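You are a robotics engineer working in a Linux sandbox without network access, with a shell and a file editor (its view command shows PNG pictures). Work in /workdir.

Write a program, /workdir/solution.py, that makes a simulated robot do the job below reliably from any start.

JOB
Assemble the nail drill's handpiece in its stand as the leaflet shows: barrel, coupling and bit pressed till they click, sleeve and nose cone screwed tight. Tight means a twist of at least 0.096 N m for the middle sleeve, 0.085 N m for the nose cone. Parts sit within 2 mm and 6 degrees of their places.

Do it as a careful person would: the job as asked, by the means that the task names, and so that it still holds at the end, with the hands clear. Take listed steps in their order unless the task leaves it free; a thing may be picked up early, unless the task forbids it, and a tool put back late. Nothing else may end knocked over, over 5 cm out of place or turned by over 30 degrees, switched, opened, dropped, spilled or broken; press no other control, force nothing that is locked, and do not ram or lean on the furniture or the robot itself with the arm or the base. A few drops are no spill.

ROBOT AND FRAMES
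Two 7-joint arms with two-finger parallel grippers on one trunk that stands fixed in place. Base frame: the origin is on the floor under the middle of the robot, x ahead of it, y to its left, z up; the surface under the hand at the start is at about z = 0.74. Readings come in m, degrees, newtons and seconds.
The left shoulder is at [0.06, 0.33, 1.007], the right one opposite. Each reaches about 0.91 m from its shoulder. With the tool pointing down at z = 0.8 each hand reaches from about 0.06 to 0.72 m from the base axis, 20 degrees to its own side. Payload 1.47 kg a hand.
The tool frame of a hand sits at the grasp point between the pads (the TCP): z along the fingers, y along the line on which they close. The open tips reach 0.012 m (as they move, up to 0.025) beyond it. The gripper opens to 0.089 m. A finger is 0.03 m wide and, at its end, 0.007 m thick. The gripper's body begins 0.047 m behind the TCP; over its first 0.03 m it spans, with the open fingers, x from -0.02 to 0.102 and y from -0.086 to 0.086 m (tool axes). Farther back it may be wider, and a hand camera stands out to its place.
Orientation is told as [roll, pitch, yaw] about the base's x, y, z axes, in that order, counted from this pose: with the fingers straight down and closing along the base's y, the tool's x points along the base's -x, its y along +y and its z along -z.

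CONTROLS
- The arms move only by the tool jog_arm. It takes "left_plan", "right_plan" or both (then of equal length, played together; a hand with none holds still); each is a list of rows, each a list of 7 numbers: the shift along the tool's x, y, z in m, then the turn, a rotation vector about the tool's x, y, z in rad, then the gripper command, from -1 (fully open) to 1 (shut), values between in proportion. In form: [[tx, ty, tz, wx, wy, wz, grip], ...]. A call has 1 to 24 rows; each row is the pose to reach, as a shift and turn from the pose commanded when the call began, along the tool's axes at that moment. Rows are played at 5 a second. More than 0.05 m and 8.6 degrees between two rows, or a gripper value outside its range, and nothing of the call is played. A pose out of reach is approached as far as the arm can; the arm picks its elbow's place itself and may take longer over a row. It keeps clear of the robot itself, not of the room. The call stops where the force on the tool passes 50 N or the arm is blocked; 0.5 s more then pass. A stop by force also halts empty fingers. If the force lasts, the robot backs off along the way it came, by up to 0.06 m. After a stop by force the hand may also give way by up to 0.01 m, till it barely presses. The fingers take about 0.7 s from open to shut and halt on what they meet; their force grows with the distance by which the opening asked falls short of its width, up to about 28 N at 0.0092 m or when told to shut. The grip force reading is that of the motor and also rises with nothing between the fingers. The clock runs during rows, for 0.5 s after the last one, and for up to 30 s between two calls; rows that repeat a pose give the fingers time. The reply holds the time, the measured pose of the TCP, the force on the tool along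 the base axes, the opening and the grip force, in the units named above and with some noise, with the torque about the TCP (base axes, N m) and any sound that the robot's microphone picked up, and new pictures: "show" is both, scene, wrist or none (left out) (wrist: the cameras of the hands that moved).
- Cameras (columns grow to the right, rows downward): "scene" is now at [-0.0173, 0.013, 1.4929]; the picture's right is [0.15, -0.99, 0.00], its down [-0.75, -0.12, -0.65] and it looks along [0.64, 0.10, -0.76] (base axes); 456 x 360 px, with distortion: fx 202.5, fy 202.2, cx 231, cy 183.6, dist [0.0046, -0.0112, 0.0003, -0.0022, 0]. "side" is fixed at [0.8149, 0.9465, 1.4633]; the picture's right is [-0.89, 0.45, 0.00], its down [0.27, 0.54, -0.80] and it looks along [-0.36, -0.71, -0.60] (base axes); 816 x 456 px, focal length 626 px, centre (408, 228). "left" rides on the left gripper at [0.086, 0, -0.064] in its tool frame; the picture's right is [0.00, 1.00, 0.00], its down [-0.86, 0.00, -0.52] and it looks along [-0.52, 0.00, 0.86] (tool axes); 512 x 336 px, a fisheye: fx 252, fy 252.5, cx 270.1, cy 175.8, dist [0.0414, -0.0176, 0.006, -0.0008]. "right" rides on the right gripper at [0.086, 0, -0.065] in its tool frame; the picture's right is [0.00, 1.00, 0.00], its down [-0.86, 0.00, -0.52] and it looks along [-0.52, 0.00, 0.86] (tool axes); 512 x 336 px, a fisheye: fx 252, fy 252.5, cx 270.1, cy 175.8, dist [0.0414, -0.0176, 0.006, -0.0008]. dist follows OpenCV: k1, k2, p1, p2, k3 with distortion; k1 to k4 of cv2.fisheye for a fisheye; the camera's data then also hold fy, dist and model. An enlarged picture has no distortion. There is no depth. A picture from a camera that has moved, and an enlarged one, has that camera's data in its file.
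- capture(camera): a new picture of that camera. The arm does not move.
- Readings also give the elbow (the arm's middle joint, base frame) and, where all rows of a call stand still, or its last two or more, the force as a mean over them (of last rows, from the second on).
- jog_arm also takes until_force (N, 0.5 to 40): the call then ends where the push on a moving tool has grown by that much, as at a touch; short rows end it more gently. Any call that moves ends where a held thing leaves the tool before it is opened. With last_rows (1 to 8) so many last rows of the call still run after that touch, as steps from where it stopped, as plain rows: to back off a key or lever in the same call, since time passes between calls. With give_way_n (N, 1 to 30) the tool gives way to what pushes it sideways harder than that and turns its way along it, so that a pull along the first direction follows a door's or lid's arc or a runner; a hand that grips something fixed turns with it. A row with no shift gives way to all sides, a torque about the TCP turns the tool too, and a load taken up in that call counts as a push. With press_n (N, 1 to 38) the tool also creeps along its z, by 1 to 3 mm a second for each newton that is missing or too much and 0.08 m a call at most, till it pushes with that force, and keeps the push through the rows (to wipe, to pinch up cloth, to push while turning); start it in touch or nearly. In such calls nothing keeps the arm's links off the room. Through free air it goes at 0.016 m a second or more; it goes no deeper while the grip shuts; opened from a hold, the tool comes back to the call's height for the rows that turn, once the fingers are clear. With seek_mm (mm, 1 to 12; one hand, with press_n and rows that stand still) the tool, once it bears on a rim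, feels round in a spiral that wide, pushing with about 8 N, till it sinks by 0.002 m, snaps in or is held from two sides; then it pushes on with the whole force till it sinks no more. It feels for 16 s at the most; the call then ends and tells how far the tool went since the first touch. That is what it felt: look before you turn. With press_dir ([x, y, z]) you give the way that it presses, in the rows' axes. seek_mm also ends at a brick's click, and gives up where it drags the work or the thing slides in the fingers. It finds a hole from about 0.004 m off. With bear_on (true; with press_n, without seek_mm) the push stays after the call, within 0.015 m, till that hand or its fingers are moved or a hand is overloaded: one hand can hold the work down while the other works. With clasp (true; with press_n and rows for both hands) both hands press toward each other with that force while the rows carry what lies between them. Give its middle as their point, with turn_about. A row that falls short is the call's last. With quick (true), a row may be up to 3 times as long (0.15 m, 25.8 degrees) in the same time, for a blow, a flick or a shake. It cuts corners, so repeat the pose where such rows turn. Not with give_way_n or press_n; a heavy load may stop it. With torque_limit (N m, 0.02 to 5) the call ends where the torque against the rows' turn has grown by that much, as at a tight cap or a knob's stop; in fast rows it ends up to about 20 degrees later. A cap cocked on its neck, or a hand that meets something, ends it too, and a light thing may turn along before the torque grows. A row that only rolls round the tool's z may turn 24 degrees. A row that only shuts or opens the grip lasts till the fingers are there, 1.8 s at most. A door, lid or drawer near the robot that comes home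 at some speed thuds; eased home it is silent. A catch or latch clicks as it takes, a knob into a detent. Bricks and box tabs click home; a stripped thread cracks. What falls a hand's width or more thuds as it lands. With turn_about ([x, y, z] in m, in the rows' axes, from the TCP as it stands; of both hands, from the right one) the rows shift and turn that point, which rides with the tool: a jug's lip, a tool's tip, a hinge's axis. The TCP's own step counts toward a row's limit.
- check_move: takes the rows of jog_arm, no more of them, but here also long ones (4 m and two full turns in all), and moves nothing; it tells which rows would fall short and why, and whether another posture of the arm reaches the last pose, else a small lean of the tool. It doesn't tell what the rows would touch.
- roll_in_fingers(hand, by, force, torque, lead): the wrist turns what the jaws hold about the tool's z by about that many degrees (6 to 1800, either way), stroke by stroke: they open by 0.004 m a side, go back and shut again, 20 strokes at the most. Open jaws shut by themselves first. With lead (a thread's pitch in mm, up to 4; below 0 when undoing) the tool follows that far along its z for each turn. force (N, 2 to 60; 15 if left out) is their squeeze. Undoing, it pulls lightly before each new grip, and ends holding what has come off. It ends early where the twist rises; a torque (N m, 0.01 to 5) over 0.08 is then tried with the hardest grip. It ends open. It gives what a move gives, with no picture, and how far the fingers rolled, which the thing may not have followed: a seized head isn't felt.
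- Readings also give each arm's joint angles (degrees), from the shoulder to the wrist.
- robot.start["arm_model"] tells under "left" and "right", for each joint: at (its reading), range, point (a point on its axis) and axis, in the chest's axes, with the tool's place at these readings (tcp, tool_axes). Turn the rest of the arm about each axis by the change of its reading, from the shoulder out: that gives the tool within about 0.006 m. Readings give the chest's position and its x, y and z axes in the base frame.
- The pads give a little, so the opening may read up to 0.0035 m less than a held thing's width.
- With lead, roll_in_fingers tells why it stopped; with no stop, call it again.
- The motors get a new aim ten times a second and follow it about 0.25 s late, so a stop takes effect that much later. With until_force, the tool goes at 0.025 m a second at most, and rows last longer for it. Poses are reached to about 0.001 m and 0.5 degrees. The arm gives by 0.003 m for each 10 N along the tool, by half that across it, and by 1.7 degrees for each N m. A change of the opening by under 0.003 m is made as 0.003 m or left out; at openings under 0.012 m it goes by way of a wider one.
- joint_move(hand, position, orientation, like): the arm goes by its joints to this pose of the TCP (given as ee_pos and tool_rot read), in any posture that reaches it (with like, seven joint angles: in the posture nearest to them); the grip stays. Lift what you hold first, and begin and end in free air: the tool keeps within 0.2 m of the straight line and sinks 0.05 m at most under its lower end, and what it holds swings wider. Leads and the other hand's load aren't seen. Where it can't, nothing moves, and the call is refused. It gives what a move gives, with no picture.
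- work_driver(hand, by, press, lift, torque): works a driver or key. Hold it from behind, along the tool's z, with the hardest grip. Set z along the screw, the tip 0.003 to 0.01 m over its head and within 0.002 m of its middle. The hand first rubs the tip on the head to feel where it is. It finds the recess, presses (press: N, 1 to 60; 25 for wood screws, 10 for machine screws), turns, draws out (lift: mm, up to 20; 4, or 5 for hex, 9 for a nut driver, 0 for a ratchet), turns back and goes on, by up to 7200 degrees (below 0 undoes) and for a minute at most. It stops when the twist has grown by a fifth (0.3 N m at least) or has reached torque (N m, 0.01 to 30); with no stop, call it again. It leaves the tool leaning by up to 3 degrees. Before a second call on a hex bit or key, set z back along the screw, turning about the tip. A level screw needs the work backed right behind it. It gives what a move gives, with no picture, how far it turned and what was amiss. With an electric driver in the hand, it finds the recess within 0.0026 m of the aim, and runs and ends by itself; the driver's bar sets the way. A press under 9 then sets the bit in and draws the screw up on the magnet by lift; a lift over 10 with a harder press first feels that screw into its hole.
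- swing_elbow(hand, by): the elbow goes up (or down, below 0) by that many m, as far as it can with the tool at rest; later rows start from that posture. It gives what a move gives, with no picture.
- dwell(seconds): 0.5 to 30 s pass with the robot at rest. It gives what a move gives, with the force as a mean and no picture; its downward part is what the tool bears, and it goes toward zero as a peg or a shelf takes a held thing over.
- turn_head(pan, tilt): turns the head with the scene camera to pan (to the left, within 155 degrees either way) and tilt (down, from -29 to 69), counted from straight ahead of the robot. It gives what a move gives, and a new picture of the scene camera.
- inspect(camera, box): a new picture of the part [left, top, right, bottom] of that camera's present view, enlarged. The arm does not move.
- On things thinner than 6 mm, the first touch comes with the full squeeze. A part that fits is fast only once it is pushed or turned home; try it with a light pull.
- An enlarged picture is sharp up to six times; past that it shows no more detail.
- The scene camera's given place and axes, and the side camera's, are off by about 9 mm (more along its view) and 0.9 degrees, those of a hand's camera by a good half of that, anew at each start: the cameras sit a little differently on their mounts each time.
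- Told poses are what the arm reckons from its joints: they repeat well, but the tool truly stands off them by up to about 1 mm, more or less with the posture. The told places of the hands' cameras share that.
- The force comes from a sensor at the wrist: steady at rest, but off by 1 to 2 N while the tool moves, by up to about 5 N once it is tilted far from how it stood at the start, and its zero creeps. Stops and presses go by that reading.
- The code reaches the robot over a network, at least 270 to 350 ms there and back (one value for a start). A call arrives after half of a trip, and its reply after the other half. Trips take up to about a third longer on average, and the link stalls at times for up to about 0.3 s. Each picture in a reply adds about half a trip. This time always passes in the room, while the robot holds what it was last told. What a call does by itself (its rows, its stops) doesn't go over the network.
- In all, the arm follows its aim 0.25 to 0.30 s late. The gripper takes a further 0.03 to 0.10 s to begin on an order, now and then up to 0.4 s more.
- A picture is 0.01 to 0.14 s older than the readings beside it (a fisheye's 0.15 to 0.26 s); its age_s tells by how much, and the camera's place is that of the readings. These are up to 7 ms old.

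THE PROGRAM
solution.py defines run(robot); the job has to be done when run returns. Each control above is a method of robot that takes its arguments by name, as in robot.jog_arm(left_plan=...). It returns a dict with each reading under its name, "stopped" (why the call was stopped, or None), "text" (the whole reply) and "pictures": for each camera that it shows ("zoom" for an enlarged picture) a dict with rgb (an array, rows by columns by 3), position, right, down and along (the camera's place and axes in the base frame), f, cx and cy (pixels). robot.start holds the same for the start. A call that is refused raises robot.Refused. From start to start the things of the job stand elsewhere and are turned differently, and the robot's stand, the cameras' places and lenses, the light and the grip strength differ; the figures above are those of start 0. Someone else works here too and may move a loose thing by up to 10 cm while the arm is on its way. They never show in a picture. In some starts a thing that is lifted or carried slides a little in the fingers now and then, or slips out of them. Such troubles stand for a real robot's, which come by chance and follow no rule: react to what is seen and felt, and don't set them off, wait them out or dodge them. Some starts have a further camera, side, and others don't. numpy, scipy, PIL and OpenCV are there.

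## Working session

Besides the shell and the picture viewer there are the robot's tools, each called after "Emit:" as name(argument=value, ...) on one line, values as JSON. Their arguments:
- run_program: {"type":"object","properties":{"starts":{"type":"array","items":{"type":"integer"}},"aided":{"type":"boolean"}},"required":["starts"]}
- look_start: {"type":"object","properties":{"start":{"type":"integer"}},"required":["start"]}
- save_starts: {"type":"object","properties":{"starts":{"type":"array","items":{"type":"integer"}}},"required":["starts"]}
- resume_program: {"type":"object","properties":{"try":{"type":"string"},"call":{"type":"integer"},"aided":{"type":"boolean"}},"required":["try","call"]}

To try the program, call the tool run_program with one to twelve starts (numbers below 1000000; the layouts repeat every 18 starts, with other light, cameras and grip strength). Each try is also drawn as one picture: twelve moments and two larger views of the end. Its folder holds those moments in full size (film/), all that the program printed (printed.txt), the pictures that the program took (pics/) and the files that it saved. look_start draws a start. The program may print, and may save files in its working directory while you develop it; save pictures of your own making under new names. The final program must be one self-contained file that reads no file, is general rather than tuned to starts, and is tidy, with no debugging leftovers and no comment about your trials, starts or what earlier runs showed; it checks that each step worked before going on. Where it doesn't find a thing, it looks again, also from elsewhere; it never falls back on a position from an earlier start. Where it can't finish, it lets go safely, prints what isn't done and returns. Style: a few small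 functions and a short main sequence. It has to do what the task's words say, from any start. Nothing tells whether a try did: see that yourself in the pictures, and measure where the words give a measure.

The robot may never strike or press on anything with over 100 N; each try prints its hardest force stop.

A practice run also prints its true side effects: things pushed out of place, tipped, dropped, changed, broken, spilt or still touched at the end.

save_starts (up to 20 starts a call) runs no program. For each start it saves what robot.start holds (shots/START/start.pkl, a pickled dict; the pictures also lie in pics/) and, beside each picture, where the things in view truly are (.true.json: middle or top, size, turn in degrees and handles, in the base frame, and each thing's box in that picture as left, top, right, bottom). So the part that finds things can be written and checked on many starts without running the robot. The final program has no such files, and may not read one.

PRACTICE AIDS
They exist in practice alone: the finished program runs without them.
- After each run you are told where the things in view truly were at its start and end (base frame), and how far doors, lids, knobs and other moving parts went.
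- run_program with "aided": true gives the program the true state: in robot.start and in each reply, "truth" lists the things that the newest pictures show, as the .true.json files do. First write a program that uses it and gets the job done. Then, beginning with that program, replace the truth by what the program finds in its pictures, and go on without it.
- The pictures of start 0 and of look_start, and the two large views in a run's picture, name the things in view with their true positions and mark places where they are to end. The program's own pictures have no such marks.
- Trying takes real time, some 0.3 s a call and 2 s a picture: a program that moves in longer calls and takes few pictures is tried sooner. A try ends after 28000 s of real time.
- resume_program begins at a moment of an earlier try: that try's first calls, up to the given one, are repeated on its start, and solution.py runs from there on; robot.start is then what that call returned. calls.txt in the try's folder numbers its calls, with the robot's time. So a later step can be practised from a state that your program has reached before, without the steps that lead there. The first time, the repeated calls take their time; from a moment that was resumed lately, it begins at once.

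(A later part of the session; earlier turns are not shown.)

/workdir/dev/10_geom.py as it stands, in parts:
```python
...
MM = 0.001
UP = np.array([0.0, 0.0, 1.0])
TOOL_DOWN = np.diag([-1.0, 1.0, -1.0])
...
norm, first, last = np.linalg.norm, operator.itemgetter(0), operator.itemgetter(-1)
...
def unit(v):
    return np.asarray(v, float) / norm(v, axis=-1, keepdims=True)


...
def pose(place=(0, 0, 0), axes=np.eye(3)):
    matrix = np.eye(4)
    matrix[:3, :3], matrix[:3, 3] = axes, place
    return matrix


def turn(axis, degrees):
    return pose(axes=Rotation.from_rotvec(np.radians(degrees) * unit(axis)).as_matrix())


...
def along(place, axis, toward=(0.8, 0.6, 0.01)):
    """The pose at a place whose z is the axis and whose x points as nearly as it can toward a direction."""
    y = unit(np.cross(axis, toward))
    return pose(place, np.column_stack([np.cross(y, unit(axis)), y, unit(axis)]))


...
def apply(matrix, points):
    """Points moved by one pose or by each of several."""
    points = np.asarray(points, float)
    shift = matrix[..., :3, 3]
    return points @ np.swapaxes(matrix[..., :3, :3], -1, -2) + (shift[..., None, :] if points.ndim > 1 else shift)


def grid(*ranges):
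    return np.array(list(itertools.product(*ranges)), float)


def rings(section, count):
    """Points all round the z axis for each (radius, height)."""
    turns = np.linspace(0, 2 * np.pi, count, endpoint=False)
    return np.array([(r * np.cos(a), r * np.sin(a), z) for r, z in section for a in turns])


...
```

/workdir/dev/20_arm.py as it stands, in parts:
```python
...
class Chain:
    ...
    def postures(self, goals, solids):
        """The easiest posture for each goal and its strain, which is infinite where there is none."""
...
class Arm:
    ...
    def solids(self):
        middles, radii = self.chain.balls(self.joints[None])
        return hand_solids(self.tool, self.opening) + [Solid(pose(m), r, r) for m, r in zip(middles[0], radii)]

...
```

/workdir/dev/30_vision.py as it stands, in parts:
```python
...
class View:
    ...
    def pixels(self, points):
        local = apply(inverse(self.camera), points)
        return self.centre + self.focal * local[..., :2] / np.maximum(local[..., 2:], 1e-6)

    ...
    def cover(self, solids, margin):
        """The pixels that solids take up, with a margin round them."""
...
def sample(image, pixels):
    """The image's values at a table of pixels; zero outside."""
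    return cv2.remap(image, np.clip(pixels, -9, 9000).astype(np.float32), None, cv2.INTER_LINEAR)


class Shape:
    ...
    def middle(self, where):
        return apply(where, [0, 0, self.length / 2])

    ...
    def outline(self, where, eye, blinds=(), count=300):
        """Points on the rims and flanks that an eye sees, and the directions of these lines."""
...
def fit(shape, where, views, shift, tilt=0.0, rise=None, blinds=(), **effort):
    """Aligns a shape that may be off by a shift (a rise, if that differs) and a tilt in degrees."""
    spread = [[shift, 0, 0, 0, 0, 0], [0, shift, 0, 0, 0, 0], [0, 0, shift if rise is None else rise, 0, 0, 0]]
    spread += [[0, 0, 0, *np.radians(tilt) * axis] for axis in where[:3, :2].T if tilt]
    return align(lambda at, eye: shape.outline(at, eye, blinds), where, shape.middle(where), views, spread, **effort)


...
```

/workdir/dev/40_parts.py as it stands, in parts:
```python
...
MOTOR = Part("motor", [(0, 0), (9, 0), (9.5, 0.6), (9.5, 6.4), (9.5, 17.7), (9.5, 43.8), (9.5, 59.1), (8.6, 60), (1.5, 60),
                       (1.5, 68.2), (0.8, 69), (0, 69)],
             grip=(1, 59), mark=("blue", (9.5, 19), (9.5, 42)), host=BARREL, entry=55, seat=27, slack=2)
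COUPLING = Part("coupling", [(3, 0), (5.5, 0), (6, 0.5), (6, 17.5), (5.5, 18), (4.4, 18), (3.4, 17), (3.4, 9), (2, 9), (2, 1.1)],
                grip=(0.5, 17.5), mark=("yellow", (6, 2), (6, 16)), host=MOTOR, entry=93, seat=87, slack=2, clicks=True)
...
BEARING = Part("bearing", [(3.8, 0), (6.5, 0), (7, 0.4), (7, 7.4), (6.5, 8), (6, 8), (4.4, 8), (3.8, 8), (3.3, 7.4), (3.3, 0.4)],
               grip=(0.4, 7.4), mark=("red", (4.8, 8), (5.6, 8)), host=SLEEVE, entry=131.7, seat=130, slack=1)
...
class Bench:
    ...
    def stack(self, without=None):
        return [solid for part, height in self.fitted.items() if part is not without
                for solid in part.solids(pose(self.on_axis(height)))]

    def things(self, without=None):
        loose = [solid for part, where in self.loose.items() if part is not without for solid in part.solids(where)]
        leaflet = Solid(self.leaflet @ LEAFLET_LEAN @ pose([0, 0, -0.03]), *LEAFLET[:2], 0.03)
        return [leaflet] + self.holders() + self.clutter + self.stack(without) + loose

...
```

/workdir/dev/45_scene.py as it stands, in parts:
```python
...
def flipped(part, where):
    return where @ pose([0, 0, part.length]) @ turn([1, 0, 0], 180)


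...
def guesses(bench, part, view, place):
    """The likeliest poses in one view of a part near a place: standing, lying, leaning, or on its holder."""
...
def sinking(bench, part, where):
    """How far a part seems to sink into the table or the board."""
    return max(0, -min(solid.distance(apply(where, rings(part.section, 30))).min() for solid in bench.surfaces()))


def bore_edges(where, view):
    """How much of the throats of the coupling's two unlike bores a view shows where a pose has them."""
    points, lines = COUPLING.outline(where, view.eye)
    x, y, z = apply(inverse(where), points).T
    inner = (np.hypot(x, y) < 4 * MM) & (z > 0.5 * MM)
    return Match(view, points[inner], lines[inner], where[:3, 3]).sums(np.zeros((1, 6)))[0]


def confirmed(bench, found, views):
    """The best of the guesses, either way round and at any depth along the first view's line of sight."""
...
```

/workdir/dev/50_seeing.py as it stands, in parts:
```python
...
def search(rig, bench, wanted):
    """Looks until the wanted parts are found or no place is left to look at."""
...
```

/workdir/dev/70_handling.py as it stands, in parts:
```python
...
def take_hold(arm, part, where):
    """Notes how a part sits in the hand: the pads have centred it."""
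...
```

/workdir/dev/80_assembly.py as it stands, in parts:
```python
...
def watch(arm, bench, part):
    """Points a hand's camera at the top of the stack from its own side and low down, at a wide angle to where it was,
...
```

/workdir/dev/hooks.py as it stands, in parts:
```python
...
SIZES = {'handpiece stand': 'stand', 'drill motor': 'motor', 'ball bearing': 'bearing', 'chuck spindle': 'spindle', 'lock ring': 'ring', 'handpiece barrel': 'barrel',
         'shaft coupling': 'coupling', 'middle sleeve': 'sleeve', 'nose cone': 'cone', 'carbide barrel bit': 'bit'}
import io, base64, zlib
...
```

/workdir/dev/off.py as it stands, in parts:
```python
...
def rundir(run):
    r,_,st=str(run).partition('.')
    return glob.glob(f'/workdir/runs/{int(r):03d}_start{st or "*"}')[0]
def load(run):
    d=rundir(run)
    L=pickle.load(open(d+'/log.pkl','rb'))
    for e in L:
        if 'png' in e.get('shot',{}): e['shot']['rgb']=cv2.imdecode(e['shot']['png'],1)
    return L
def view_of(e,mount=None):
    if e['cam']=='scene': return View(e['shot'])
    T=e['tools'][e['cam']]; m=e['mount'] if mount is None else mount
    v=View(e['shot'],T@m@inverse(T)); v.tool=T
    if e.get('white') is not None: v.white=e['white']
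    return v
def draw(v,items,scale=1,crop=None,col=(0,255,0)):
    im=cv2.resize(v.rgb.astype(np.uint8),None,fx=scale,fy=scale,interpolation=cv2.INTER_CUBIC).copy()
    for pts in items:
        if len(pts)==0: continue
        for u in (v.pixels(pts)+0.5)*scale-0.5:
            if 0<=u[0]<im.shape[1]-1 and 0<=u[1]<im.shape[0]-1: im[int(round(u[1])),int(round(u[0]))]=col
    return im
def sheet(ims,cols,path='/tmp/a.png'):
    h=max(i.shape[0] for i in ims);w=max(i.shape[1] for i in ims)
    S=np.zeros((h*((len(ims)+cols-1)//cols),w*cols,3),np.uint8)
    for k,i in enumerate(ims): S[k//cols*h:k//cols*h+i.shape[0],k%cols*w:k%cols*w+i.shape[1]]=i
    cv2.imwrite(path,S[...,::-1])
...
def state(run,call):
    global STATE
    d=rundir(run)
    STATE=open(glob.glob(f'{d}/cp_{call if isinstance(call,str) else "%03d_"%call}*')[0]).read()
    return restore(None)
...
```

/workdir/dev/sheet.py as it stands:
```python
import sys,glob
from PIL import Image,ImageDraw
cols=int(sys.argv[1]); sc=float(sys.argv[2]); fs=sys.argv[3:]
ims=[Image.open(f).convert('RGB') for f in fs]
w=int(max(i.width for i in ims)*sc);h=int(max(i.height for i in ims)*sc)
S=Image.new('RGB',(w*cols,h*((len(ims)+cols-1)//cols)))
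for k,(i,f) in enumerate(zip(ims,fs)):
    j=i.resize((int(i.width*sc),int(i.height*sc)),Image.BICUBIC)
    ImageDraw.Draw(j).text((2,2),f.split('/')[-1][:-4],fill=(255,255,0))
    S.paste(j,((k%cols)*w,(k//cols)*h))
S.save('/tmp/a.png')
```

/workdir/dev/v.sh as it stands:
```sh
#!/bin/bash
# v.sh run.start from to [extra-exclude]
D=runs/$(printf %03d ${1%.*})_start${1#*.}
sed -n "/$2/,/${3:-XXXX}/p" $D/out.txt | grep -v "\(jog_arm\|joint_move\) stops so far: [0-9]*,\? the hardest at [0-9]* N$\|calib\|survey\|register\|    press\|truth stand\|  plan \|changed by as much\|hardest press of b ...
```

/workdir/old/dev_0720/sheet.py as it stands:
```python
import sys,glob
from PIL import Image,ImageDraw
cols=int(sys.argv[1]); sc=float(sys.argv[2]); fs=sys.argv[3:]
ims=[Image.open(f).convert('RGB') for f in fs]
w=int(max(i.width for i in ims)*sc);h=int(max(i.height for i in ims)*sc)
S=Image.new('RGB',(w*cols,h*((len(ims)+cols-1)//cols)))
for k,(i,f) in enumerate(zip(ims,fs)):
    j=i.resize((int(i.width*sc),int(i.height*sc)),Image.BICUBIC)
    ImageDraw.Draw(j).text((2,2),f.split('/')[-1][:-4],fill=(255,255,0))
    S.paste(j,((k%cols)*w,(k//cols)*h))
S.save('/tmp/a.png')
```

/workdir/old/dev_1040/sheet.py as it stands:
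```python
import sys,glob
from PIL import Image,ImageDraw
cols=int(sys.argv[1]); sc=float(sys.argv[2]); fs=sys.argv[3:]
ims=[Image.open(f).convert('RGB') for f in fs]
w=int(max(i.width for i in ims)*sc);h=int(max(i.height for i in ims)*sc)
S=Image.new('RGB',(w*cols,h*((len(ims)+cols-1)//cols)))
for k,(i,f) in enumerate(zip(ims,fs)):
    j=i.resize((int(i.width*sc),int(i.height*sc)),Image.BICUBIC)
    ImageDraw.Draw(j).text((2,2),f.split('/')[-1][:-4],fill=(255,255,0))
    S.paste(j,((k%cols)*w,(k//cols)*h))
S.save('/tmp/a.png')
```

```bash
cd /workdir && cat dev/fake.py; cat > /tmp/r7.py <<'E'
exec(open('/workdir/dev/off.py').read())
def setup(run,cp,n,part):
    L=load(run); rig,bench,_=state(run,cp); J=pickle.load(open(rundir(run)+'/jogs.pkl','rb'))
    e=[e for e in L if e['n']<=n][-1]
    for a in rig.arms:
        T=e['tools'][a.name]; jl=[j for j in J if j[0]==a.name and j[1]<=e['n']][-1]
        q=jl[9] if norm(jl[5]-T)<0.01 else a.chain.postures(T[None],bench.solids())[0][0]
        print(a.name,norm(jl[5]-T)<0.01,T[:3,3],T[:3,2],np.degrees(q).round())
        rig.readings.update({a.name+'_ee_pos':T[:3,3],a.name+'_tool_rot':Rotation.from_matrix(T[:3,:3]@TOOL_DOWN).as_euler('xyz',degrees=True),a.name+'_joint angles':np.degrees(q),a.name+'_width':e['widths'][a.name]})
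    bench.loose.pop(part); h=getattr(rig,e['note']['arm']); take_hold(h,part,e['note']['where'])
    return rig,bench,h
Arm.jog=lambda *a,**k:None
Arm.swing=lambda *a,**k:None
_t=Arm.travel
def tr(self,goal,joints,solids):
    try: _t(self,goal,joints,solids); print(' ok',np.degrees(joints).round(),goal[:3,3])
    except Trouble: print(' no',np.degrees(joints).round(),goal[:3,3]); raise
Arm.travel=tr
for run,cp,n,part in (('22.7','*done_barrel',195,MOTOR),('22.10','*done_middle',416,BEARING)):
    rig,bench,h=setup(run,cp,n,part)
    for k in range(2):
        try: watch(h.other,bench,part)
        except Trouble as t: print(t)
E
python3 /tmp/r7.py; sed -n 186,197p runs/022_start7/calls.txt | tr '\n' ';'
```

```text
import json
class FakeRobot:
    def __init__(s,n): s.start=pickle.load(open(f'/workdir/shots/{n}/start.pkl','rb'))
def truth_of(n):
    T={}
    for f in glob.glob(f'/workdir/shots/{n%18}/pics/*.true.json'):
        for t in json.load(open(f))['things']: T[t['name']]=t
    return T
def fake(n):
    rig=Rig(FakeRobot(n)); T=truth_of(n); b=Bench()
    s=T['handpiece stand']['centre']; b.stand=pose([s[0],s[1],0.752])
    c=T['chuck spindle']['centre']; b.board=pose([c[0]-0.05,c[1]+0.165,0.749]); b.leaflet=pose([c[0]-0.05+0.16,c[1]+0.165,0.74])
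    return rig,b
left True [0.6019 0.0508 0.9154] [-0.0099  0.0049 -0.9999] [ 25.  30.   3.  84.  -1.  66. -17.]
right False [ 0.6465 -0.0708  0.876 ] [-0.3197  0.8758 -0.3616] [-7. 57. 18. 67. 51. 85. 58.]
 no [ 44.  24.  20. 121. -98.  67. -89.] [0.4752 0.0662 0.8783]
 no [  31.   14.   23.  127.  -98.   47. -102.] [0.4844 0.0475 0.8987]
 no [ 19.   9.  25. 128. -96.  29. -63.] [0.4966 0.0313 0.9139]
 no [  48.   29.   18.  122. -104.   75.  -79.] [0.4693 0.0651 0.8607]
 no [  37.   21.   23.  118.  -87.   59. -104.] [0.4858 0.068  0.8987]
 no [  27.   10.   23.  133. -115.   40.  -42.] [0.4834 0.029  0.8939]
the right hand cannot get there
 no [ 44.  24.  20. 121. -98.  67. -89.] [0.4752 0.0662 0.8783]
 no [  27.   10.   23.  133. -115.   40.  -42.] [0.4834 0.029  0.8939]
 ok [  42.   22.   18.  133. -117.   68.  -74.] [0.4687 0.0418 0.8607]
left True [0.6088 0.1273 0.936 ] [-0.0442 -0.9261 -0.3747] [ -9.  30.  10. 102.  67.  76.   2.]
right True [0.601  0.007  0.9346] [-0.0109 -0.0826 -0.9965] [ 33.  39.   1.  67.  -4.  78. -11.]
 no [  30.    2.   22.  139. -109.   48.  -90.] [0.4749 0.0057 0.9357]
 no [ 37.  10.  22. 131. -95.  61. -94.] [ 0.4758 -0.0166  0.9357]
 ok [  45.   20.   18.  136. -112.   80. -118.] [ 0.4658 -0.0078  0.8979]
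 no [ 37.  10.  22. 131. -95.  61. -94.] [ 0.4758 -0.0166  0.9357]
 no [  30.    2.   22.  139. -109.   48.  -90.] [0.4749 0.0057 0.9357]
 no [  18.   -4.   24.  139. -112.   28.  -48.] [0.4841 0.0206 0.9514]
 no [ 11.  -5.  26. 135. -84.  19. -78.] [0.4973 0.0183 0.9713]
 no [  31.    7.   24.  126.  -83.   53. -111.] [ 0.4864 -0.0185  0.9562]
 no [ 23.  -5.   5. 135. -98.   6. -76.] [0.5021 0.0363 0.9713]
the left hand cannot get there
186 430.2 s jog_arm;187 432.5 s jog_arm;188 433.9 s jog_arm;189 435.2 s jog_arm;190 437.0 s joint_move;191 438.2 s jog_arm;192 440.6 s joint_move;193 442.6 s joint_move;194 442.9 s inspect;195 445.0 s jog_arm;196 447.2 s joint_move;197 449.2 s joint_move;
```

```bash
cd /workdir && rm -f /tmp/a.png; python3 dev/sheet.py 2 0.75 runs/022_start10/d_{366,402,408,450,467}_insert_bearing.jpg runs/022_start10/d_478_over_bearing.jpg
```

```text
(no output)
```

View /tmp/a.png

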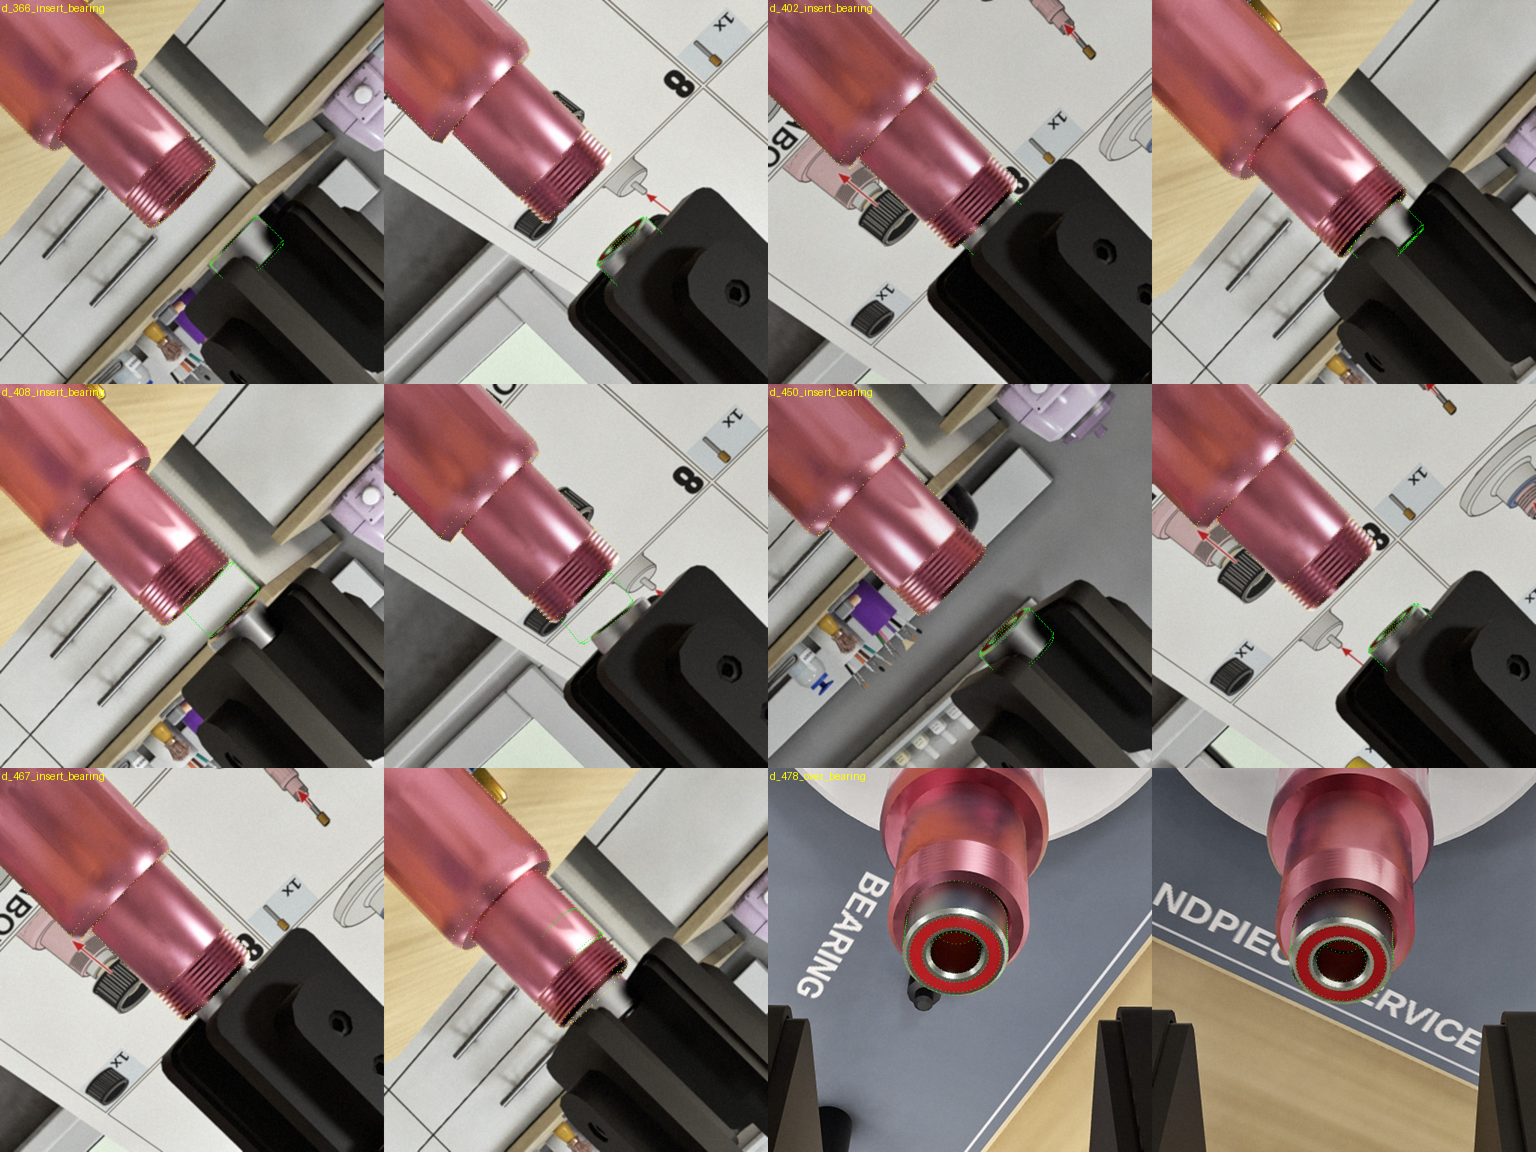

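```bash
cd /workdir && cat > /tmp/r8.py <<'E'
exec(open('/workdir/dev/off.py').read())
for r in ('18.0','22.2','22.6','22.7','22.10','22.9','22.8'):
    L=load(r); seq=[]
    for e in L:
        t=e['truth']
        if e['tag'].startswith('measure') and e['tag'][8:] in ('bearing','spindle','lock ring','nose cone','bit'):
            seq.append((e['tag'][8:12],round(1e3*t['ball bearing']['centre'][2]-756),t['ball bearing']['tilt'],round(1e3*t['chuck spindle']['centre'][2]-780)))
    print(r,seq)
E
python3 /tmp/r8.py; grep -A14 "over right" runs/022_start10/out.txt | sed -n '/-1.782/,+14p' | grep press | cut -c1-110; W=130 dev/v.sh 22.7 "done middle" "done bearing" "refused\|last look\|at grasp\|closed\|lifted\|poised\|truth" | head -30
```

```text
18.0 [('bear', 130, 0, -3), ('spin', 130, 0, 100), ('lock', 130, 0, 100), ('nose', 130, 0, 100), ('nose', 130, 0, 100), ('bit', 130, 0, 100)]
22.2 [('bear', 133, 3, -3), ('bear', 130, 1, -3), ('spin', 130, 1, 100), ('lock', 130, 1, 100), ('nose', 130, 1, 100), ('nose', 130, 0, 100), ('bit', 130, 0, 100)]
22.6 [('bear', 132, 3, -3), ('bear', 132, 3, -3), ('bear', 130, 1, -3), ('spin', 130, 1, 100), ('spin', 130, 1, 100), ('lock', 130, 1, 100), ('nose', 130, 0, 100), ('nose', 130, 0, 100), ('bit', 130, 0, 100)]
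22.7 [('bear', 132, 3, -3), ('bear', 130, 1, -3), ('spin', 130, 0, 100), ('lock', 130, 0, 100), ('nose', 130, 1, 100), ('nose', 130, 0, 100), ('bit', 130, 0, 99)]
22.10 [('bear', 132, 1, -3), ('bear', 132, 1, -3), ('bear', 132, 1, -3), ('bear', 132, 1, -3), ('bear', 132, 1, -3), ('bear', 132, 1, -3), ('bear', 132, 1, -3), ('bear', 132, 1, -3), ('bear', 132, 2, -3), ('spin', 132, 2, 101), ('lock', 132, 2, 101), ('nose', 132, 1, 101), ('nose', 131, 1, 100), ('bit', 131, 1, 100)]
22.9 [('bear', 132, 0, -3), ('bear', 130, 1, -3), ('spin', 130, 0, 100), ('lock', 130, 0, 100), ('nose', 130, 1, 100), ('nose', 130, 0, 100)]
22.8 [('bear', 132, 0, -3), ('bear', 130, 1, -3), ('spin', 130, 0, 100), ('lock', 130, 0, 100), ('nose', 130, 0, 100)]
1949     press [0.6089, 0.8169, 3.6893] [0.0, -0.1, 0.7]
1950     press [0.7089, 0.5169, 0.4893] [0.0, 0.0, 0.1]
1952     press [1.1089, 0.8169, 0.0893] [0.4, -0.4, 3.9]
1956     press [1.4089, 0.7169, -0.0107] [-0.2, 0.1, 7.2]
1960     press [2.2089, 1.5169, -0.1107] [-0.9, -0.7, 11.1]
1963     press [2.3089, 1.7169, -0.2107] [-1.1, -1.1, 13.3]
1967     press [2.0089, 1.6169, -0.2107] [0.3, 0.0, 13.9]
1970     press [2.2089, 1.6169, -0.2107] [-1.3, -0.5, 15.6]
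1974     press [2.1089, 1.6169, -0.3107] [-0.4, -0.4, 16.4]
1978     press [2.1089, 1.6169, -0.3107] [-0.7, -0.7, 17.7]
1981     press [2.2089, 1.7169, -0.3107] [-1.1, -0.9, 19.0]
== checkpoint 416 done middle sleeve t 988.7
grasp right 0.023 [[0.0 0.0 -1.0] [0.0 0.0 0.028]] direct
held [0.640 -1.515 -0.619] tilt 0.171 score [0.27 0.27 0.27 0.27] off [0.841 -1.280]
lowered to [-0.092 -0.114 132.7] [-0.4 0.2 -0.2]
wiggled to [0.108 -0.480 132.5] [-0.2 0.1 3.8]
held [0.045 0.219 0.039] tilt 0.565 score [0.37 0.36 0.36 0.37] off [-0.447 -0.394]
checked 132.6
held [0.480 -0.212 -0.525] tilt 0.712 score [0.3 0.3 0.27 0.23] off [-0.033 -0.272]
lowered to [0.264 0.589 132.7] [-0.1 0.5 -0.4]
wiggled to [0.499 0.056 132.4] [0.3 0.6 3.2]
held [-2.422 0.579 0.037] tilt 1.197 score [0.35 0.34 0.32 0.31] off [-2.224 0.535]
checked 132.5
held [2.282 0.053 -0.512] tilt 0.279 score [0.3 0.3 0.28 0.29] off [-0.141 0.288]
lowered to [0.796 0.456 132.6] [0.1 0.9 -0.6]
wiggled to [0.529 0.524 132.5] [-0.6 -0.2 3.8]
held [-2.906 -0.070 -0.033] tilt 1.810 score [0.3 0.35 0.31 0.32] off [-2.411 0.42]
checked 132.4
held [3.956 -0.044 0.83] tilt 0.596 score [0.25 0.26 0.17 0.24] off [0.277 0.075]
held [0.413 0.359 -1.504] tilt 2.423 score [0.3 0.29 0.24 0.24] off [1.029 0.468]
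lowered to [-0.571 0.269 131.7] [-0.3 0.3 -0.4]
wiggled to [0.269 0.437 131.3] [0.6 0.7 2.8]
held [2.301 1.660 -13.2] tilt 0.880 score [0.21 0.21 0.21 0.22] off [2.230 2.129]
checked 118.0
measured [-0.841 0.203 132.5] tilt 2.892 0.447
over left [-1.933 0.456 0.361] 0.350 -1.0
measured [-0.471 -0.575 130.0] tilt 0.677 0.440
== checkpoint 561 done bearing t 1232.4
```

```bash
cd /workdir && grep "found shaft\|found coupling" runs/022_start4/out.txt | cut -c1-130; W=130 dev/v.sh 22.4 "done motor" "XXXX" "refused\|last look\|at grasp\|closed\|lifted\|poised" | head -24; cat /tmp/q7.py
```

```text
 279     #85 found coupling 0.42 alt 0.17 flip 0.38 err 0.4 tilt 87/90 [0.706, 0.19, 0.746] [0.96, 0.29, 0.04]
1527     #501 found coupling 0.12 alt 0.09 flip 0.11 err 157.9 tilt 89/131 [0.506, -0.003, 0.748] [-0.01, 1.0, 0.01]
== checkpoint 210 done motor t 485.8
grasp left 0.021 [[-0.02 -1.0 0.0] [0.0 0.022 0.022]] direct
held [-0.443 1.156 -0.205] tilt 1.495 score [0.38 0.38 0.38 0.38] off [0.547 2.522]
lowered to [0.979 -0.878 89.9] [0.4 0.3 -2.0]
truth coupling [0.63 -0.005 0.851] yaw 105.0 tilt 178 [0.842 0.86]
lowered to [0.783 -0.274 89.6] [0.1 0.8 -1.5]
truth coupling [0.63 -0.005 0.851] yaw 105.0 tilt 178 [0.841 0.86]
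measured [-0.287 0.979 86.4] tilt 0.887 0.122
truth coupling [0.627 -0.001 0.849] yaw 96.0 tilt 131 [0.837 0.861]
measured [-1.513 -0.082 95.9] tilt 1.669 0.225
truth coupling [0.627 -0.001 0.849] yaw 96.0 tilt 131 [0.837 0.861]
measured [-0.142 0.962 90.8] tilt 1.021 0.137
truth coupling [0.627 -0.001 0.849] yaw 96.0 tilt 131 [0.837 0.861]
TROUBLE the coupling is not on the stack
truth coupling [0.627 -0.001 0.849] yaw 96.0 tilt 131 [0.837 0.861]
examine right [0.63 -0.005 0.764] middle sleeve 0.112
examine left [0.506 0.072 0.758] nose cone 0.210
#267 found spindle 0.16 alt 0.10 flip 0.15 err 321.7 tilt 91/0 [0.49 0.117 0.747] [-0.01 1.0 -0.03]
examine left [0.510 0.008 0.758] nose cone 0.198
#275 found spindle 0.18 alt 0.09 flip 0.17 err 198.0 tilt 89/0 [0.497 -0.035 0.742] [-0.0 -1.0 0.01]
examine left [0.642 0.165 0.764] bearing 0.124
examine left [0.507 0.008 0.758] nose cone 0.195
#318 found spindle 0.19 alt 0.12 flip 0.18 err 198.4 tilt 89/0 [0.498 -0.032 0.744] [-0.0 -1.0 0.01]
examine right [0.505 -0.032 0.758] nose cone 0.219
exec(open('/workdir/dev/off.py').read())
for r,n in (('18.4',85),('18.2',374),('18.2',108)):
    rig,bench,_=state(r,'*searched'); bench.loose.pop(COUPLING,None)
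    L=load(r); i=[e['n'] for e in L].index(n)
    W={e['cam']:white_in(view_of(e),bench) for e in L if e['tag']=='board'}; print(W, white_in(view_of(L[0]),bench))
    V=[view_of(L[i-1]),view_of(L[i])]
    for v in V:
        v.white=W[L[i]['cam']]
        known = [solid for solid in bench.things()[1:] if solid not in bench.clutter and max(solid.half) > 5 * MM]
        v.ignored=v.cover(known,MM)
    found=[g for p in LEAFLET_ORDER for g in guesses(bench,p,V[0],L[i]['note']['place'])]
    s,p,w=confirmed(bench,found,V); print(r,p.name,s,p.middle(w),w[:3,2],[bore_edges(x,v) for x in (w,flipped(p,w)) for v in V])
```

```bash
cd /workdir && cat > /tmp/q8.py <<'E'
exec(open('/workdir/dev/off.py').read())
r,n='22.4',85
rig,bench,_=state(r,'*searched'); w0=bench.loose.pop(COUPLING,None)
L=load(r); i=[e['n'] for e in L].index(n)
V=[view_of(L[i-1]),view_of(L[i])]
ims=[]
for v in V:
    known = [solid for solid in bench.things()[1:] if solid not in bench.clutter and max(solid.half) > 5 * MM]
    v.ignored=v.cover(known,MM)
    print([round(float(bore_edges(x,v)),2) for x in (w0,flipped(COUPLING,w0))], unit(v.eye-w0[:3,3]), w0[:3,2])
    u=(v.pixels(COUPLING.middle(w0))*3).astype(int)
    for items in ([],[COUPLING.outline(w0,v.eye)[0]],[COUPLING.outline(flipped(COUPLING,w0),v.eye)[0]]):
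        ims.append(np.pad(draw(v,items,3),((300,300),(300,300),(0,0)))[u[1]+100:u[1]+500,u[0]+100:u[0]+500])
sheet(ims,3)
E
rm -f /tmp/a.png; python3 /tmp/q8.py
```

```text
[0.21, 0.52] [0.2326 0.4375 0.8686] [0.9554 0.2927 0.0383]
[0.0, 3.38] [-0.7105 -0.4318  0.5556] [0.9554 0.2927 0.0383]
```

View /tmp/a.png

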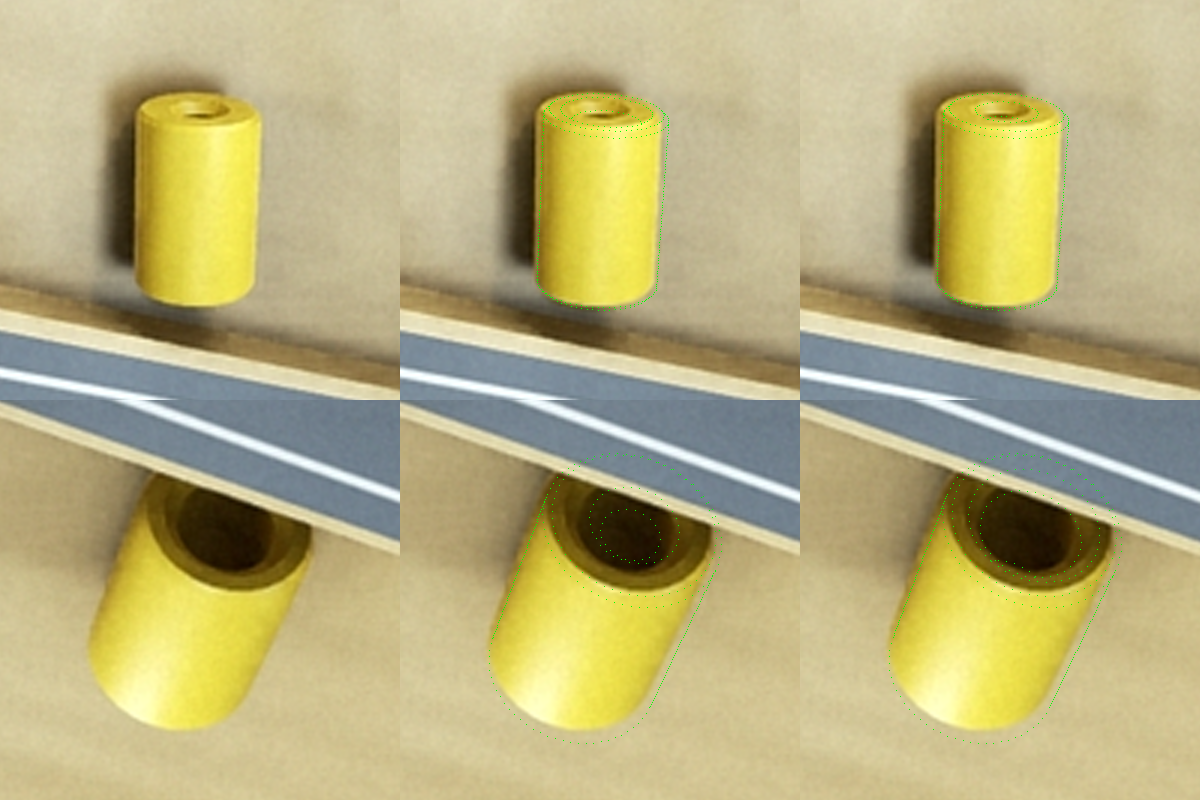

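```bash
cd /workdir && cat > /tmp/q9.py <<'E'
exec(open('/workdir/dev/off.py').read())
r,n='22.4',85
rig,bench,_=state(r,'*searched'); w0=bench.loose.pop(COUPLING,None)
L=load(r); i=[e['n'] for e in L].index(n)
V=[view_of(L[i-1]),view_of(L[i])]
for v in V:
    known = [solid for solid in bench.things()[1:] if solid not in bench.clutter and max(solid.half) > 5 * MM]
    v.ignored=v.cover(known,MM)
print(COUPLING.middle(w0))
for dz in (0,-0.3,-0.6,-0.9,-1.2,-1.5):
    w=pose(dz*MM*UP)@w0
    print(dz,[[round(float(bore_edges(x,v)),2) for v in V] for x in (w,flipped(COUPLING,w))])
for k in range(5):
    found=guesses(bench,COUPLING,V[0],L[i]['note']['place'])
    s,p,w=confirmed(bench,found,V); print(round(s,2),(p.middle(w)-p.middle(w0))*1e3,w[:3,2],[[round(float(bore_edges(x,v)),2) for v in V] for x in (w,flipped(p,w))], round(sinking(bench,p,w)*1e3,2))
E
python3 /tmp/q9.py
```

```text
[0.7062 0.1899 0.7468]
0 [[0.21, 0.0], [0.52, 3.38]]
-0.3 [[-0.15, 0.01], [0.32, 3.02]]
-0.6 [[-0.34, 0.04], [0.37, 1.87]]
-0.9 [[-0.29, 1.27], [0.53, 0.66]]
-1.2 [[-0.21, 1.42], [0.75, -0.01]]
-1.5 [[-0.17, 0.62], [0.83, -0.35]]
0.42 [ 0.0011  0.0019 -1.1269] [0.9554 0.2928 0.0389] [[-0.22, 1.51], [0.7, 0.13]] 1.13
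0.42 [ 0.0096  0.002  -1.1316] [0.9553 0.2931 0.039 ] [[-0.22, 1.52], [0.72, 0.13]] 1.14
0.42 [ 0.0004  0.0002 -1.1301] [0.9554 0.2927 0.0381] [[-0.22, 1.5], [0.7, 0.14]] 1.13
0.42 [ 0.0051  0.003  -1.1291] [0.9554 0.2928 0.039 ] [[-0.22, 1.51], [0.72, 0.13]] 1.13
0.42 [-0.0006 -0.0003 -1.1292] [0.9554 0.2927 0.0381] [[-0.22, 1.51], [0.7, 0.14]] 1.13
```

```bash
cd /workdir && cat > /tmp/c1.py <<'E'
exec(open('/workdir/dev/off.py').read())
import re
out=[]
for d in sorted(glob.glob('/workdir/runs/0[12]*_start*')):
    if not os.path.exists(d+'/log.pkl') or not glob.glob(d+'/cp_*searched*'): continue
    r=str(int(d.split('/')[-1][:3]))+'.'+d.split('start')[-1]
    ns=[int(m) for m,s in re.findall(r'#(\d+) found coupling (0\.\d+)',open(d+'/out.txt').read()) if float(s)>0.27]
    if not ns: continue
    try: L=load(r); rig,bench,_=state(r,'*searched')
    except Exception as ex: print(r,'skip',repr(ex)[:60]); continue
    for n in ns:
        i=[e['n'] for e in L].index(n); t=L[i]['truth'].get('shaft coupling')
        if t is None: continue
        y,ti=np.radians([t['yaw'],t['tilt']]); ax=np.array([np.sin(y)*np.sin(ti),-np.cos(y)*np.sin(ti),np.cos(ti)])
        V=[view_of(L[i-1]),view_of(L[i])]
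        W=along(np.array(t['centre'])-ax*0.009,ax)
        s,W=max((fit(COUPLING,W,V,0.002,5,rounds=18)[::-1] for _ in range(3)),key=first)
        out.append((r,n,[dict(e) for e in L[i-1:i+1]],W,s)); print(r,n,t['tilt'],round(s,2),[round(float(unit(v.eye-W[:3,3])@W[:3,2]),2) for v in V],end=' | ')
for o in out:
    for e in o[2]: e['shot']={k:v for k,v in e['shot'].items() if k!='rgb'}
pickle.dump(out,open('/tmp/coup.pkl','wb')); print(len(out))
E
python3 /tmp/c1.py
```

```text
15.0 70 90 0.49 [-0.2, 0.69] | 15.10 79 90 0.11 [-0.37, 0.66] | 15.11 101 90 0.15 [0.11, 0.09] | 15.12 89 90 0.66 [0.01, 0.82] | 15.12 107 90 0.66 [-0.32, 0.83] | 15.7 89 90 0.11 [-0.17, 0.42] | 15.8 74 90 0.48 [-0.31, 0.86] | 15.9 87 90 0.61 [0.02, 0.83] | 16.1 55 90 0.56 [0.56, -0.76] | 16.1 240 90 0.64 [-0.16, -0.39] | 16.1 266 90 0.48 [0.26, -0.68] | 16.3 94 90 0.44 [0.57, -0.7] | 16.3 533 90 0.44 [0.51, -0.71] | 16.3 832 90 0.46 [0.5, -0.72] | 16.3 888 90 0.42 [0.55, -0.72] | 18.0 67 90 0.5 [-0.21, 0.69] | 18.4 85 90 0.19 [0.55, -0.04] | 18.5 69 90 0.68 [-0.11, 0.71] | 18.5 369 89 0.59 [0.01, -0.84] | 18.5 373 89 0.67 [0.05, -0.83] | 18.5 401 89 0.7 [0.3, -0.83] | 18.5 405 89 0.58 [-0.19, 0.86] | 18.5 411 89 0.63 [0.3, -0.83] | 18.5 439 89 0.69 [0.3, -0.83] | 18.5 443 89 0.62 [-0.19, 0.87] | 22.10 92 90 0.1 [-0.37, 0.64] | 22.2 66 0 0.39 [0.87, 0.54] | 22.2 229 0 0.41 [0.88, 0.71] | 22.4 85 90 0.14 [0.54, -0.14] | 22.5 71 90 0.64 [-0.11, 0.7] | 22.5 266 89 0.64 [0.09, -0.81] | 22.5 524 89 0.58 [0.02, -0.61] | 22.5 755 89 0.58 [0.03, -0.61] | 22.6 63 90 0.15 [-0.22, 0.16] | 22.6 259 90 0.5 [0.41, -0.75] | 22.7 78 90 0.12 [-0.06, 0.55] | 22.8 68 90 0.51 [-0.31, 0.78] | 22.9 86 90 0.51 [0.04, 0.82] | 38
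```

```bash
cd /workdir && cat > /tmp/c2.py <<'E'
exec(open('/workdir/dev/off.py').read())
import re,ast
S=pickle.load(open('/tmp/coup.pkl','rb')); out=[]; ims=[]
for r,n,E,W,s in S:
    for e in E: e['shot']['rgb']=cv2.imdecode(e['shot']['png'],1)
    V=[view_of(e) for e in E]
    m=re.search(r'#%d found coupling .*?(\[.*?\]) (\[.*?\])'%n,open(rundir(r)+'/out.txt').read()); c,ax=(np.array(ast.literal_eval(g)) for g in m.groups()); ax=unit(ax)
    W=along(c-ax*0.009,ax)
    if r in('22.4','18.4') and W[0,2]>0: W=flipped(COUPLING,W)
    s,W=max((fit(COUPLING,W,V,0.001,3,rounds=18)[::-1] for _ in range(2)),key=first)
    v=max(V,key=lambda v:abs(unit(v.eye-W[:3,3])@W[:3,2])); top=(v.eye-W[:3,3])@W[:3,2]>0
    g=np.linspace(-7,7,113)*MM; P=np.stack(np.broadcast_arrays(g[:,None],g[None],0.018*top),-1)
    im=sample(v.rgb,v.pixels(apply(W,P))).astype(np.uint8); im=cv2.resize(im,(150,150)); cv2.putText(im,'%s %d %s'%(r,n,'W' if top else 'n'),(2,12),0,0.45,(255,0,0)); ims.append(im)
    for e in E: del e['shot']['rgb']
    out.append((r,n,E,W,s))
pickle.dump(out,open('/tmp/coup2.pkl','wb')); sheet(ims,10)
E
rm -f /tmp/a.png; python3 /tmp/c2.py
```

```text
(no output)
```

View /tmp/a.png

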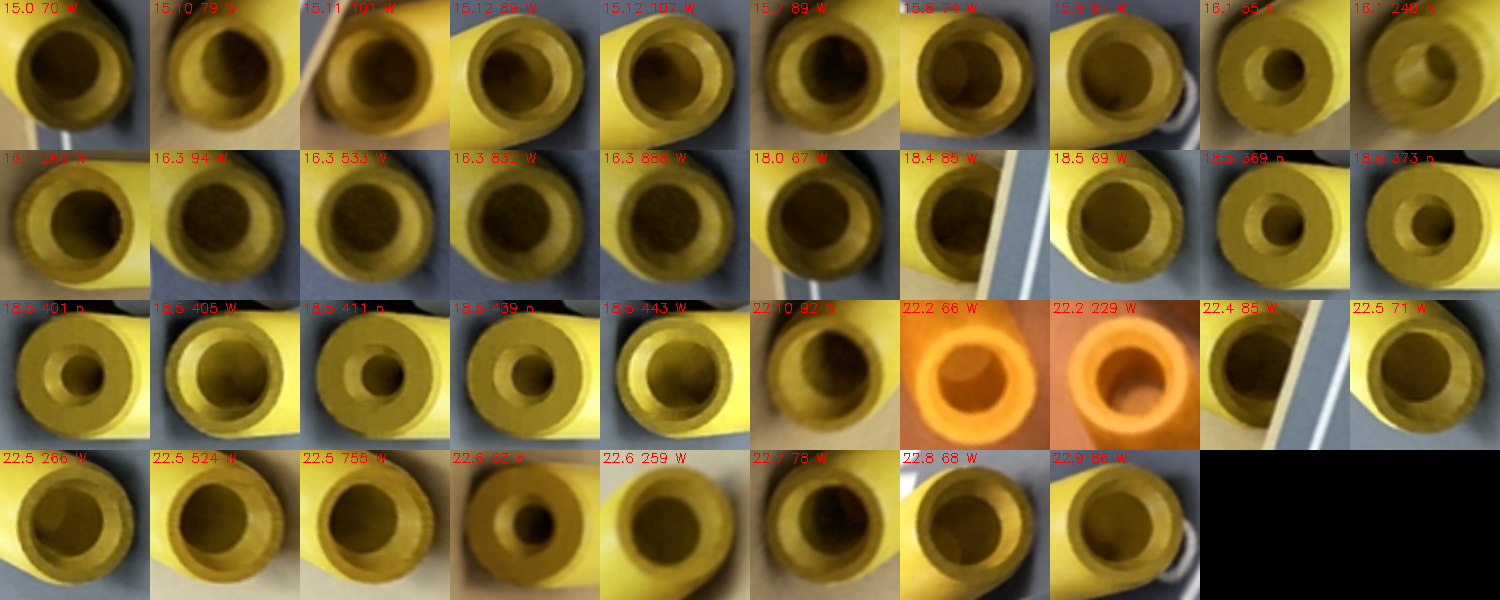

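```bash
cd /workdir && cat > /tmp/c3.py <<'E'
exec(open('/workdir/dev/off.py').read())
S=pickle.load(open('/tmp/coup2.pkl','rb'))
def wide_end_up(where, view):
    facing = unit(view.eye - where[:3, 3]) @ where[:3, 2]
    middles = MM * grid(*[np.arange(-1.6, 1.7, 0.4)] * 2, [17 if facing > 0 else 1])
    def contrast(radius):
        inner, outer = (np.log(sample(view.rgb[..., 1], view.pixels(apply(where, middles[:, None] + MM * rings([(radius + off, 0)], 24)))) + 9) for off in (-0.5, 0.5))
        return np.median(outer - inner, 1).max()
    return facing ** 3 * (contrast(3.4) - contrast(2))
R=np.random.default_rng(1)
for r,n,E,W,s in S:
    for e in E: e['shot']['rgb']=cv2.imdecode(e['shot']['png'],1)
    V=[view_of(e) for e in E]
    pert=[sum(wide_end_up(pose(R.normal(0,0.5,3)*MM)@W@turn(R.normal(size=3),3),v) for v in V) for _ in range(20)]
    print(r,n,[round(float(wide_end_up(W,v)),3) for v in V],'min %.3f'%min(pert),end=' | ')
E
python3 /tmp/c3.py
```

```text
15.0 70 [-0.0, 0.113] min 0.102 | 15.10 79 [0.001, -0.035] min -0.055 | 15.11 101 [0.004, 0.101] min 0.092 | 15.12 89 [0.0, -0.146] min -0.201 | 15.12 107 [0.007, -0.089] min -0.150 | 15.7 89 [0.006, 0.054] min -0.020 | 15.8 74 [0.002, 0.224] min -0.028 | 15.9 87 [0.0, 0.129] min 0.059 | 16.1 55 [0.021, 0.2] min 0.183 | 16.1 240 [0.0, 0.009] min 0.006 | 16.1 266 [0.0, 0.106] min 0.098 | 16.3 94 [0.033, 0.188] min 0.214 | 16.3 533 [0.017, 0.185] min 0.163 | 16.3 832 [0.014, 0.181] min 0.077 | 16.3 888 [0.025, 0.197] min 0.051 | 18.0 67 [0.0, 0.122] min 0.116 | 18.4 85 [0.002, 0.13] min 0.083 | 18.5 69 [0.0, 0.173] min 0.138 | 18.5 369 [-0.0, 0.273] min 0.211 | 18.5 373 [-0.0, 0.252] min 0.217 | 18.5 401 [-0.002, 0.262] min 0.192 | 18.5 405 [-0.0, 0.177] min 0.116 | 18.5 411 [-0.005, 0.282] min 0.218 | 18.5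 439 [-0.002, 0.243] min 0.199 | 18.5 443 [0.0, 0.138] min 0.091 | 22.10 92 [-0.0, -0.037] min -0.079 | 22.2 66 [0.177, 0.017] min 0.206 | 22.2 229 [0.13, 0.206] min -0.044 | 22.4 85 [0.002, 0.229] min -0.092 | 22.5 71 [0.0, 0.159] min 0.130 | 22.5 266 [0.0, 0.138] min 0.125 | 22.5 524 [-0.0, 0.09] min -0.012 | 22.5 755 [-0.0, 0.103] min 0.020 | 22.6 63 [-0.006, 0.404] min 0.320 | 22.6 259 [0.012, 0.194] min 0.174 | 22.7 78 [0.006, 0.026] min 0.009 | 22.8 68 [0.003, 0.254] min 0.010 | 22.9 86 [-0.0, 0.165] min 0.142 | 
```

```bash
cd /workdir && cat > /tmp/c3.py <<'E'
exec(open('/workdir/dev/off.py').read())
S=pickle.load(open('/tmp/coup2.pkl','rb'))
def throat(where, view):
    facing = unit(view.eye - where[:3, 3]) @ where[:3, 2]
    middles = MM * grid(*[np.arange(-1.2, 1.3, 0.4)] * 2, [17 if facing > 0 else 1])
    inner, outer = (np.log(sample(view.rgb[..., 1], view.pixels(apply(where, middles[:, None] + MM * rings([(radius, 0)], 24)))) + 9) for radius in RR)
    return facing, np.percentile(outer - inner, PC, axis=1).max()
R=np.random.default_rng(1)
for r,n,E,W,s in S:
    for e in E: e['shot']['rgb']=cv2.imdecode(e['shot']['png'],1)
VV=[(r,n,W,view_of(e)) for r,n,E,W,s in S for e in E]
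for RR in ((2.9,3.9),(3.0,4.2),(2.8,4.4)):
  for PC in (50,35,25):
    A={1:[],0:[]}
    for r,n,W,v in VV:
        f,c=throat(W,v)
        if abs(f)>0.45:
            A[int(f>0)].append([c]+[throat(pose(R.normal(0,0.45,3)*MM)@W@turn(R.normal(size=3),3),v)[1] for _ in range(12)])
    w,nn=np.array(A[1]),np.array(A[0])
    print(RR,PC,'wide',np.sort(w[:,0])[:4].round(2),np.percentile(w,[1,5,50]).round(2),'narrow',np.sort(nn[:,0])[-4:].round(2),np.percentile(nn,[50,95,99]).round(2))
E
python3 /tmp/c3.py
```

```text
(2.9, 3.9) 50 wide [0.6  0.61 0.62 0.63] [0.35 0.58 0.75] narrow [0.4  0.42 0.46 0.48] [0.3  0.49 0.55]
(2.9, 3.9) 35 wide [0.51 0.54 0.56 0.56] [0.11 0.4  0.64] narrow [0.13 0.13 0.14 0.16] [0.11 0.33 0.38]
(2.9, 3.9) 25 wide [0.32 0.47 0.47 0.48] [0.01 0.36 0.57] narrow [0.06 0.07 0.08 0.1 ] [0.06 0.17 0.19]
(3.0, 4.2) 50 wide [0.63 0.64 0.67 0.68] [0.46 0.61 0.76] narrow [0.43 0.44 0.44 0.55] [0.41 0.51 0.58]
(3.0, 4.2) 35 wide [0.54 0.55 0.57 0.57] [0.23 0.5  0.65] narrow [0.19 0.19 0.2  0.2 ] [0.16 0.37 0.42]
(3.0, 4.2) 25 wide [0.21 0.49 0.5  0.51] [0.01 0.27 0.59] narrow [0.07 0.08 0.1  0.1 ] [0.07 0.23 0.28]
(2.8, 4.4) 50 wide [0.74 0.75 0.75 0.78] [0.6  0.73 0.91] narrow [0.53 0.53 0.54 0.64] [0.5  0.64 0.66]
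(2.8, 4.4) 35 wide [0.67 0.68 0.68 0.68] [0.44 0.61 0.76] narrow [0.32 0.32 0.34 0.34] [0.29 0.47 0.49]
(2.8, 4.4) 25 wide [0.45 0.57 0.58 0.61] [0.2  0.45 0.7 ] narrow [0.16 0.19 0.2  0.2 ] [0.11 0.35 0.38]
```

```bash
cd /workdir && cat > /tmp/r9.py <<'E'
exec(open('/workdir/dev/off.py').read())
for d in sorted(glob.glob('/workdir/runs/0[12]*_start*')):
    if not os.path.exists(d+'/log.pkl'): continue
    try: L=pickle.load(open(d+'/log.pkl','rb'))
    except Exception: continue
    p=None
    for e in L:
        t=e.get('truth',{}).get('handpiece stand')
        if t is None: continue
        c=np.array(t['centre'])
        if p is not None and norm(c-p)>0.0025: print(d[-12:],pn,'->',e['n'],e['tag'],p,c)
        p,pn=c,e['n']
E
python3 /tmp/r9.py
```

```text
s/022_start5 865 -> 876 insert coupling [0.617 0.034 0.772] [0.62  0.034 0.772]
s/022_start5 898 -> 900 insert coupling [0.621 0.035 0.772] [0.605 0.024 0.772]
```

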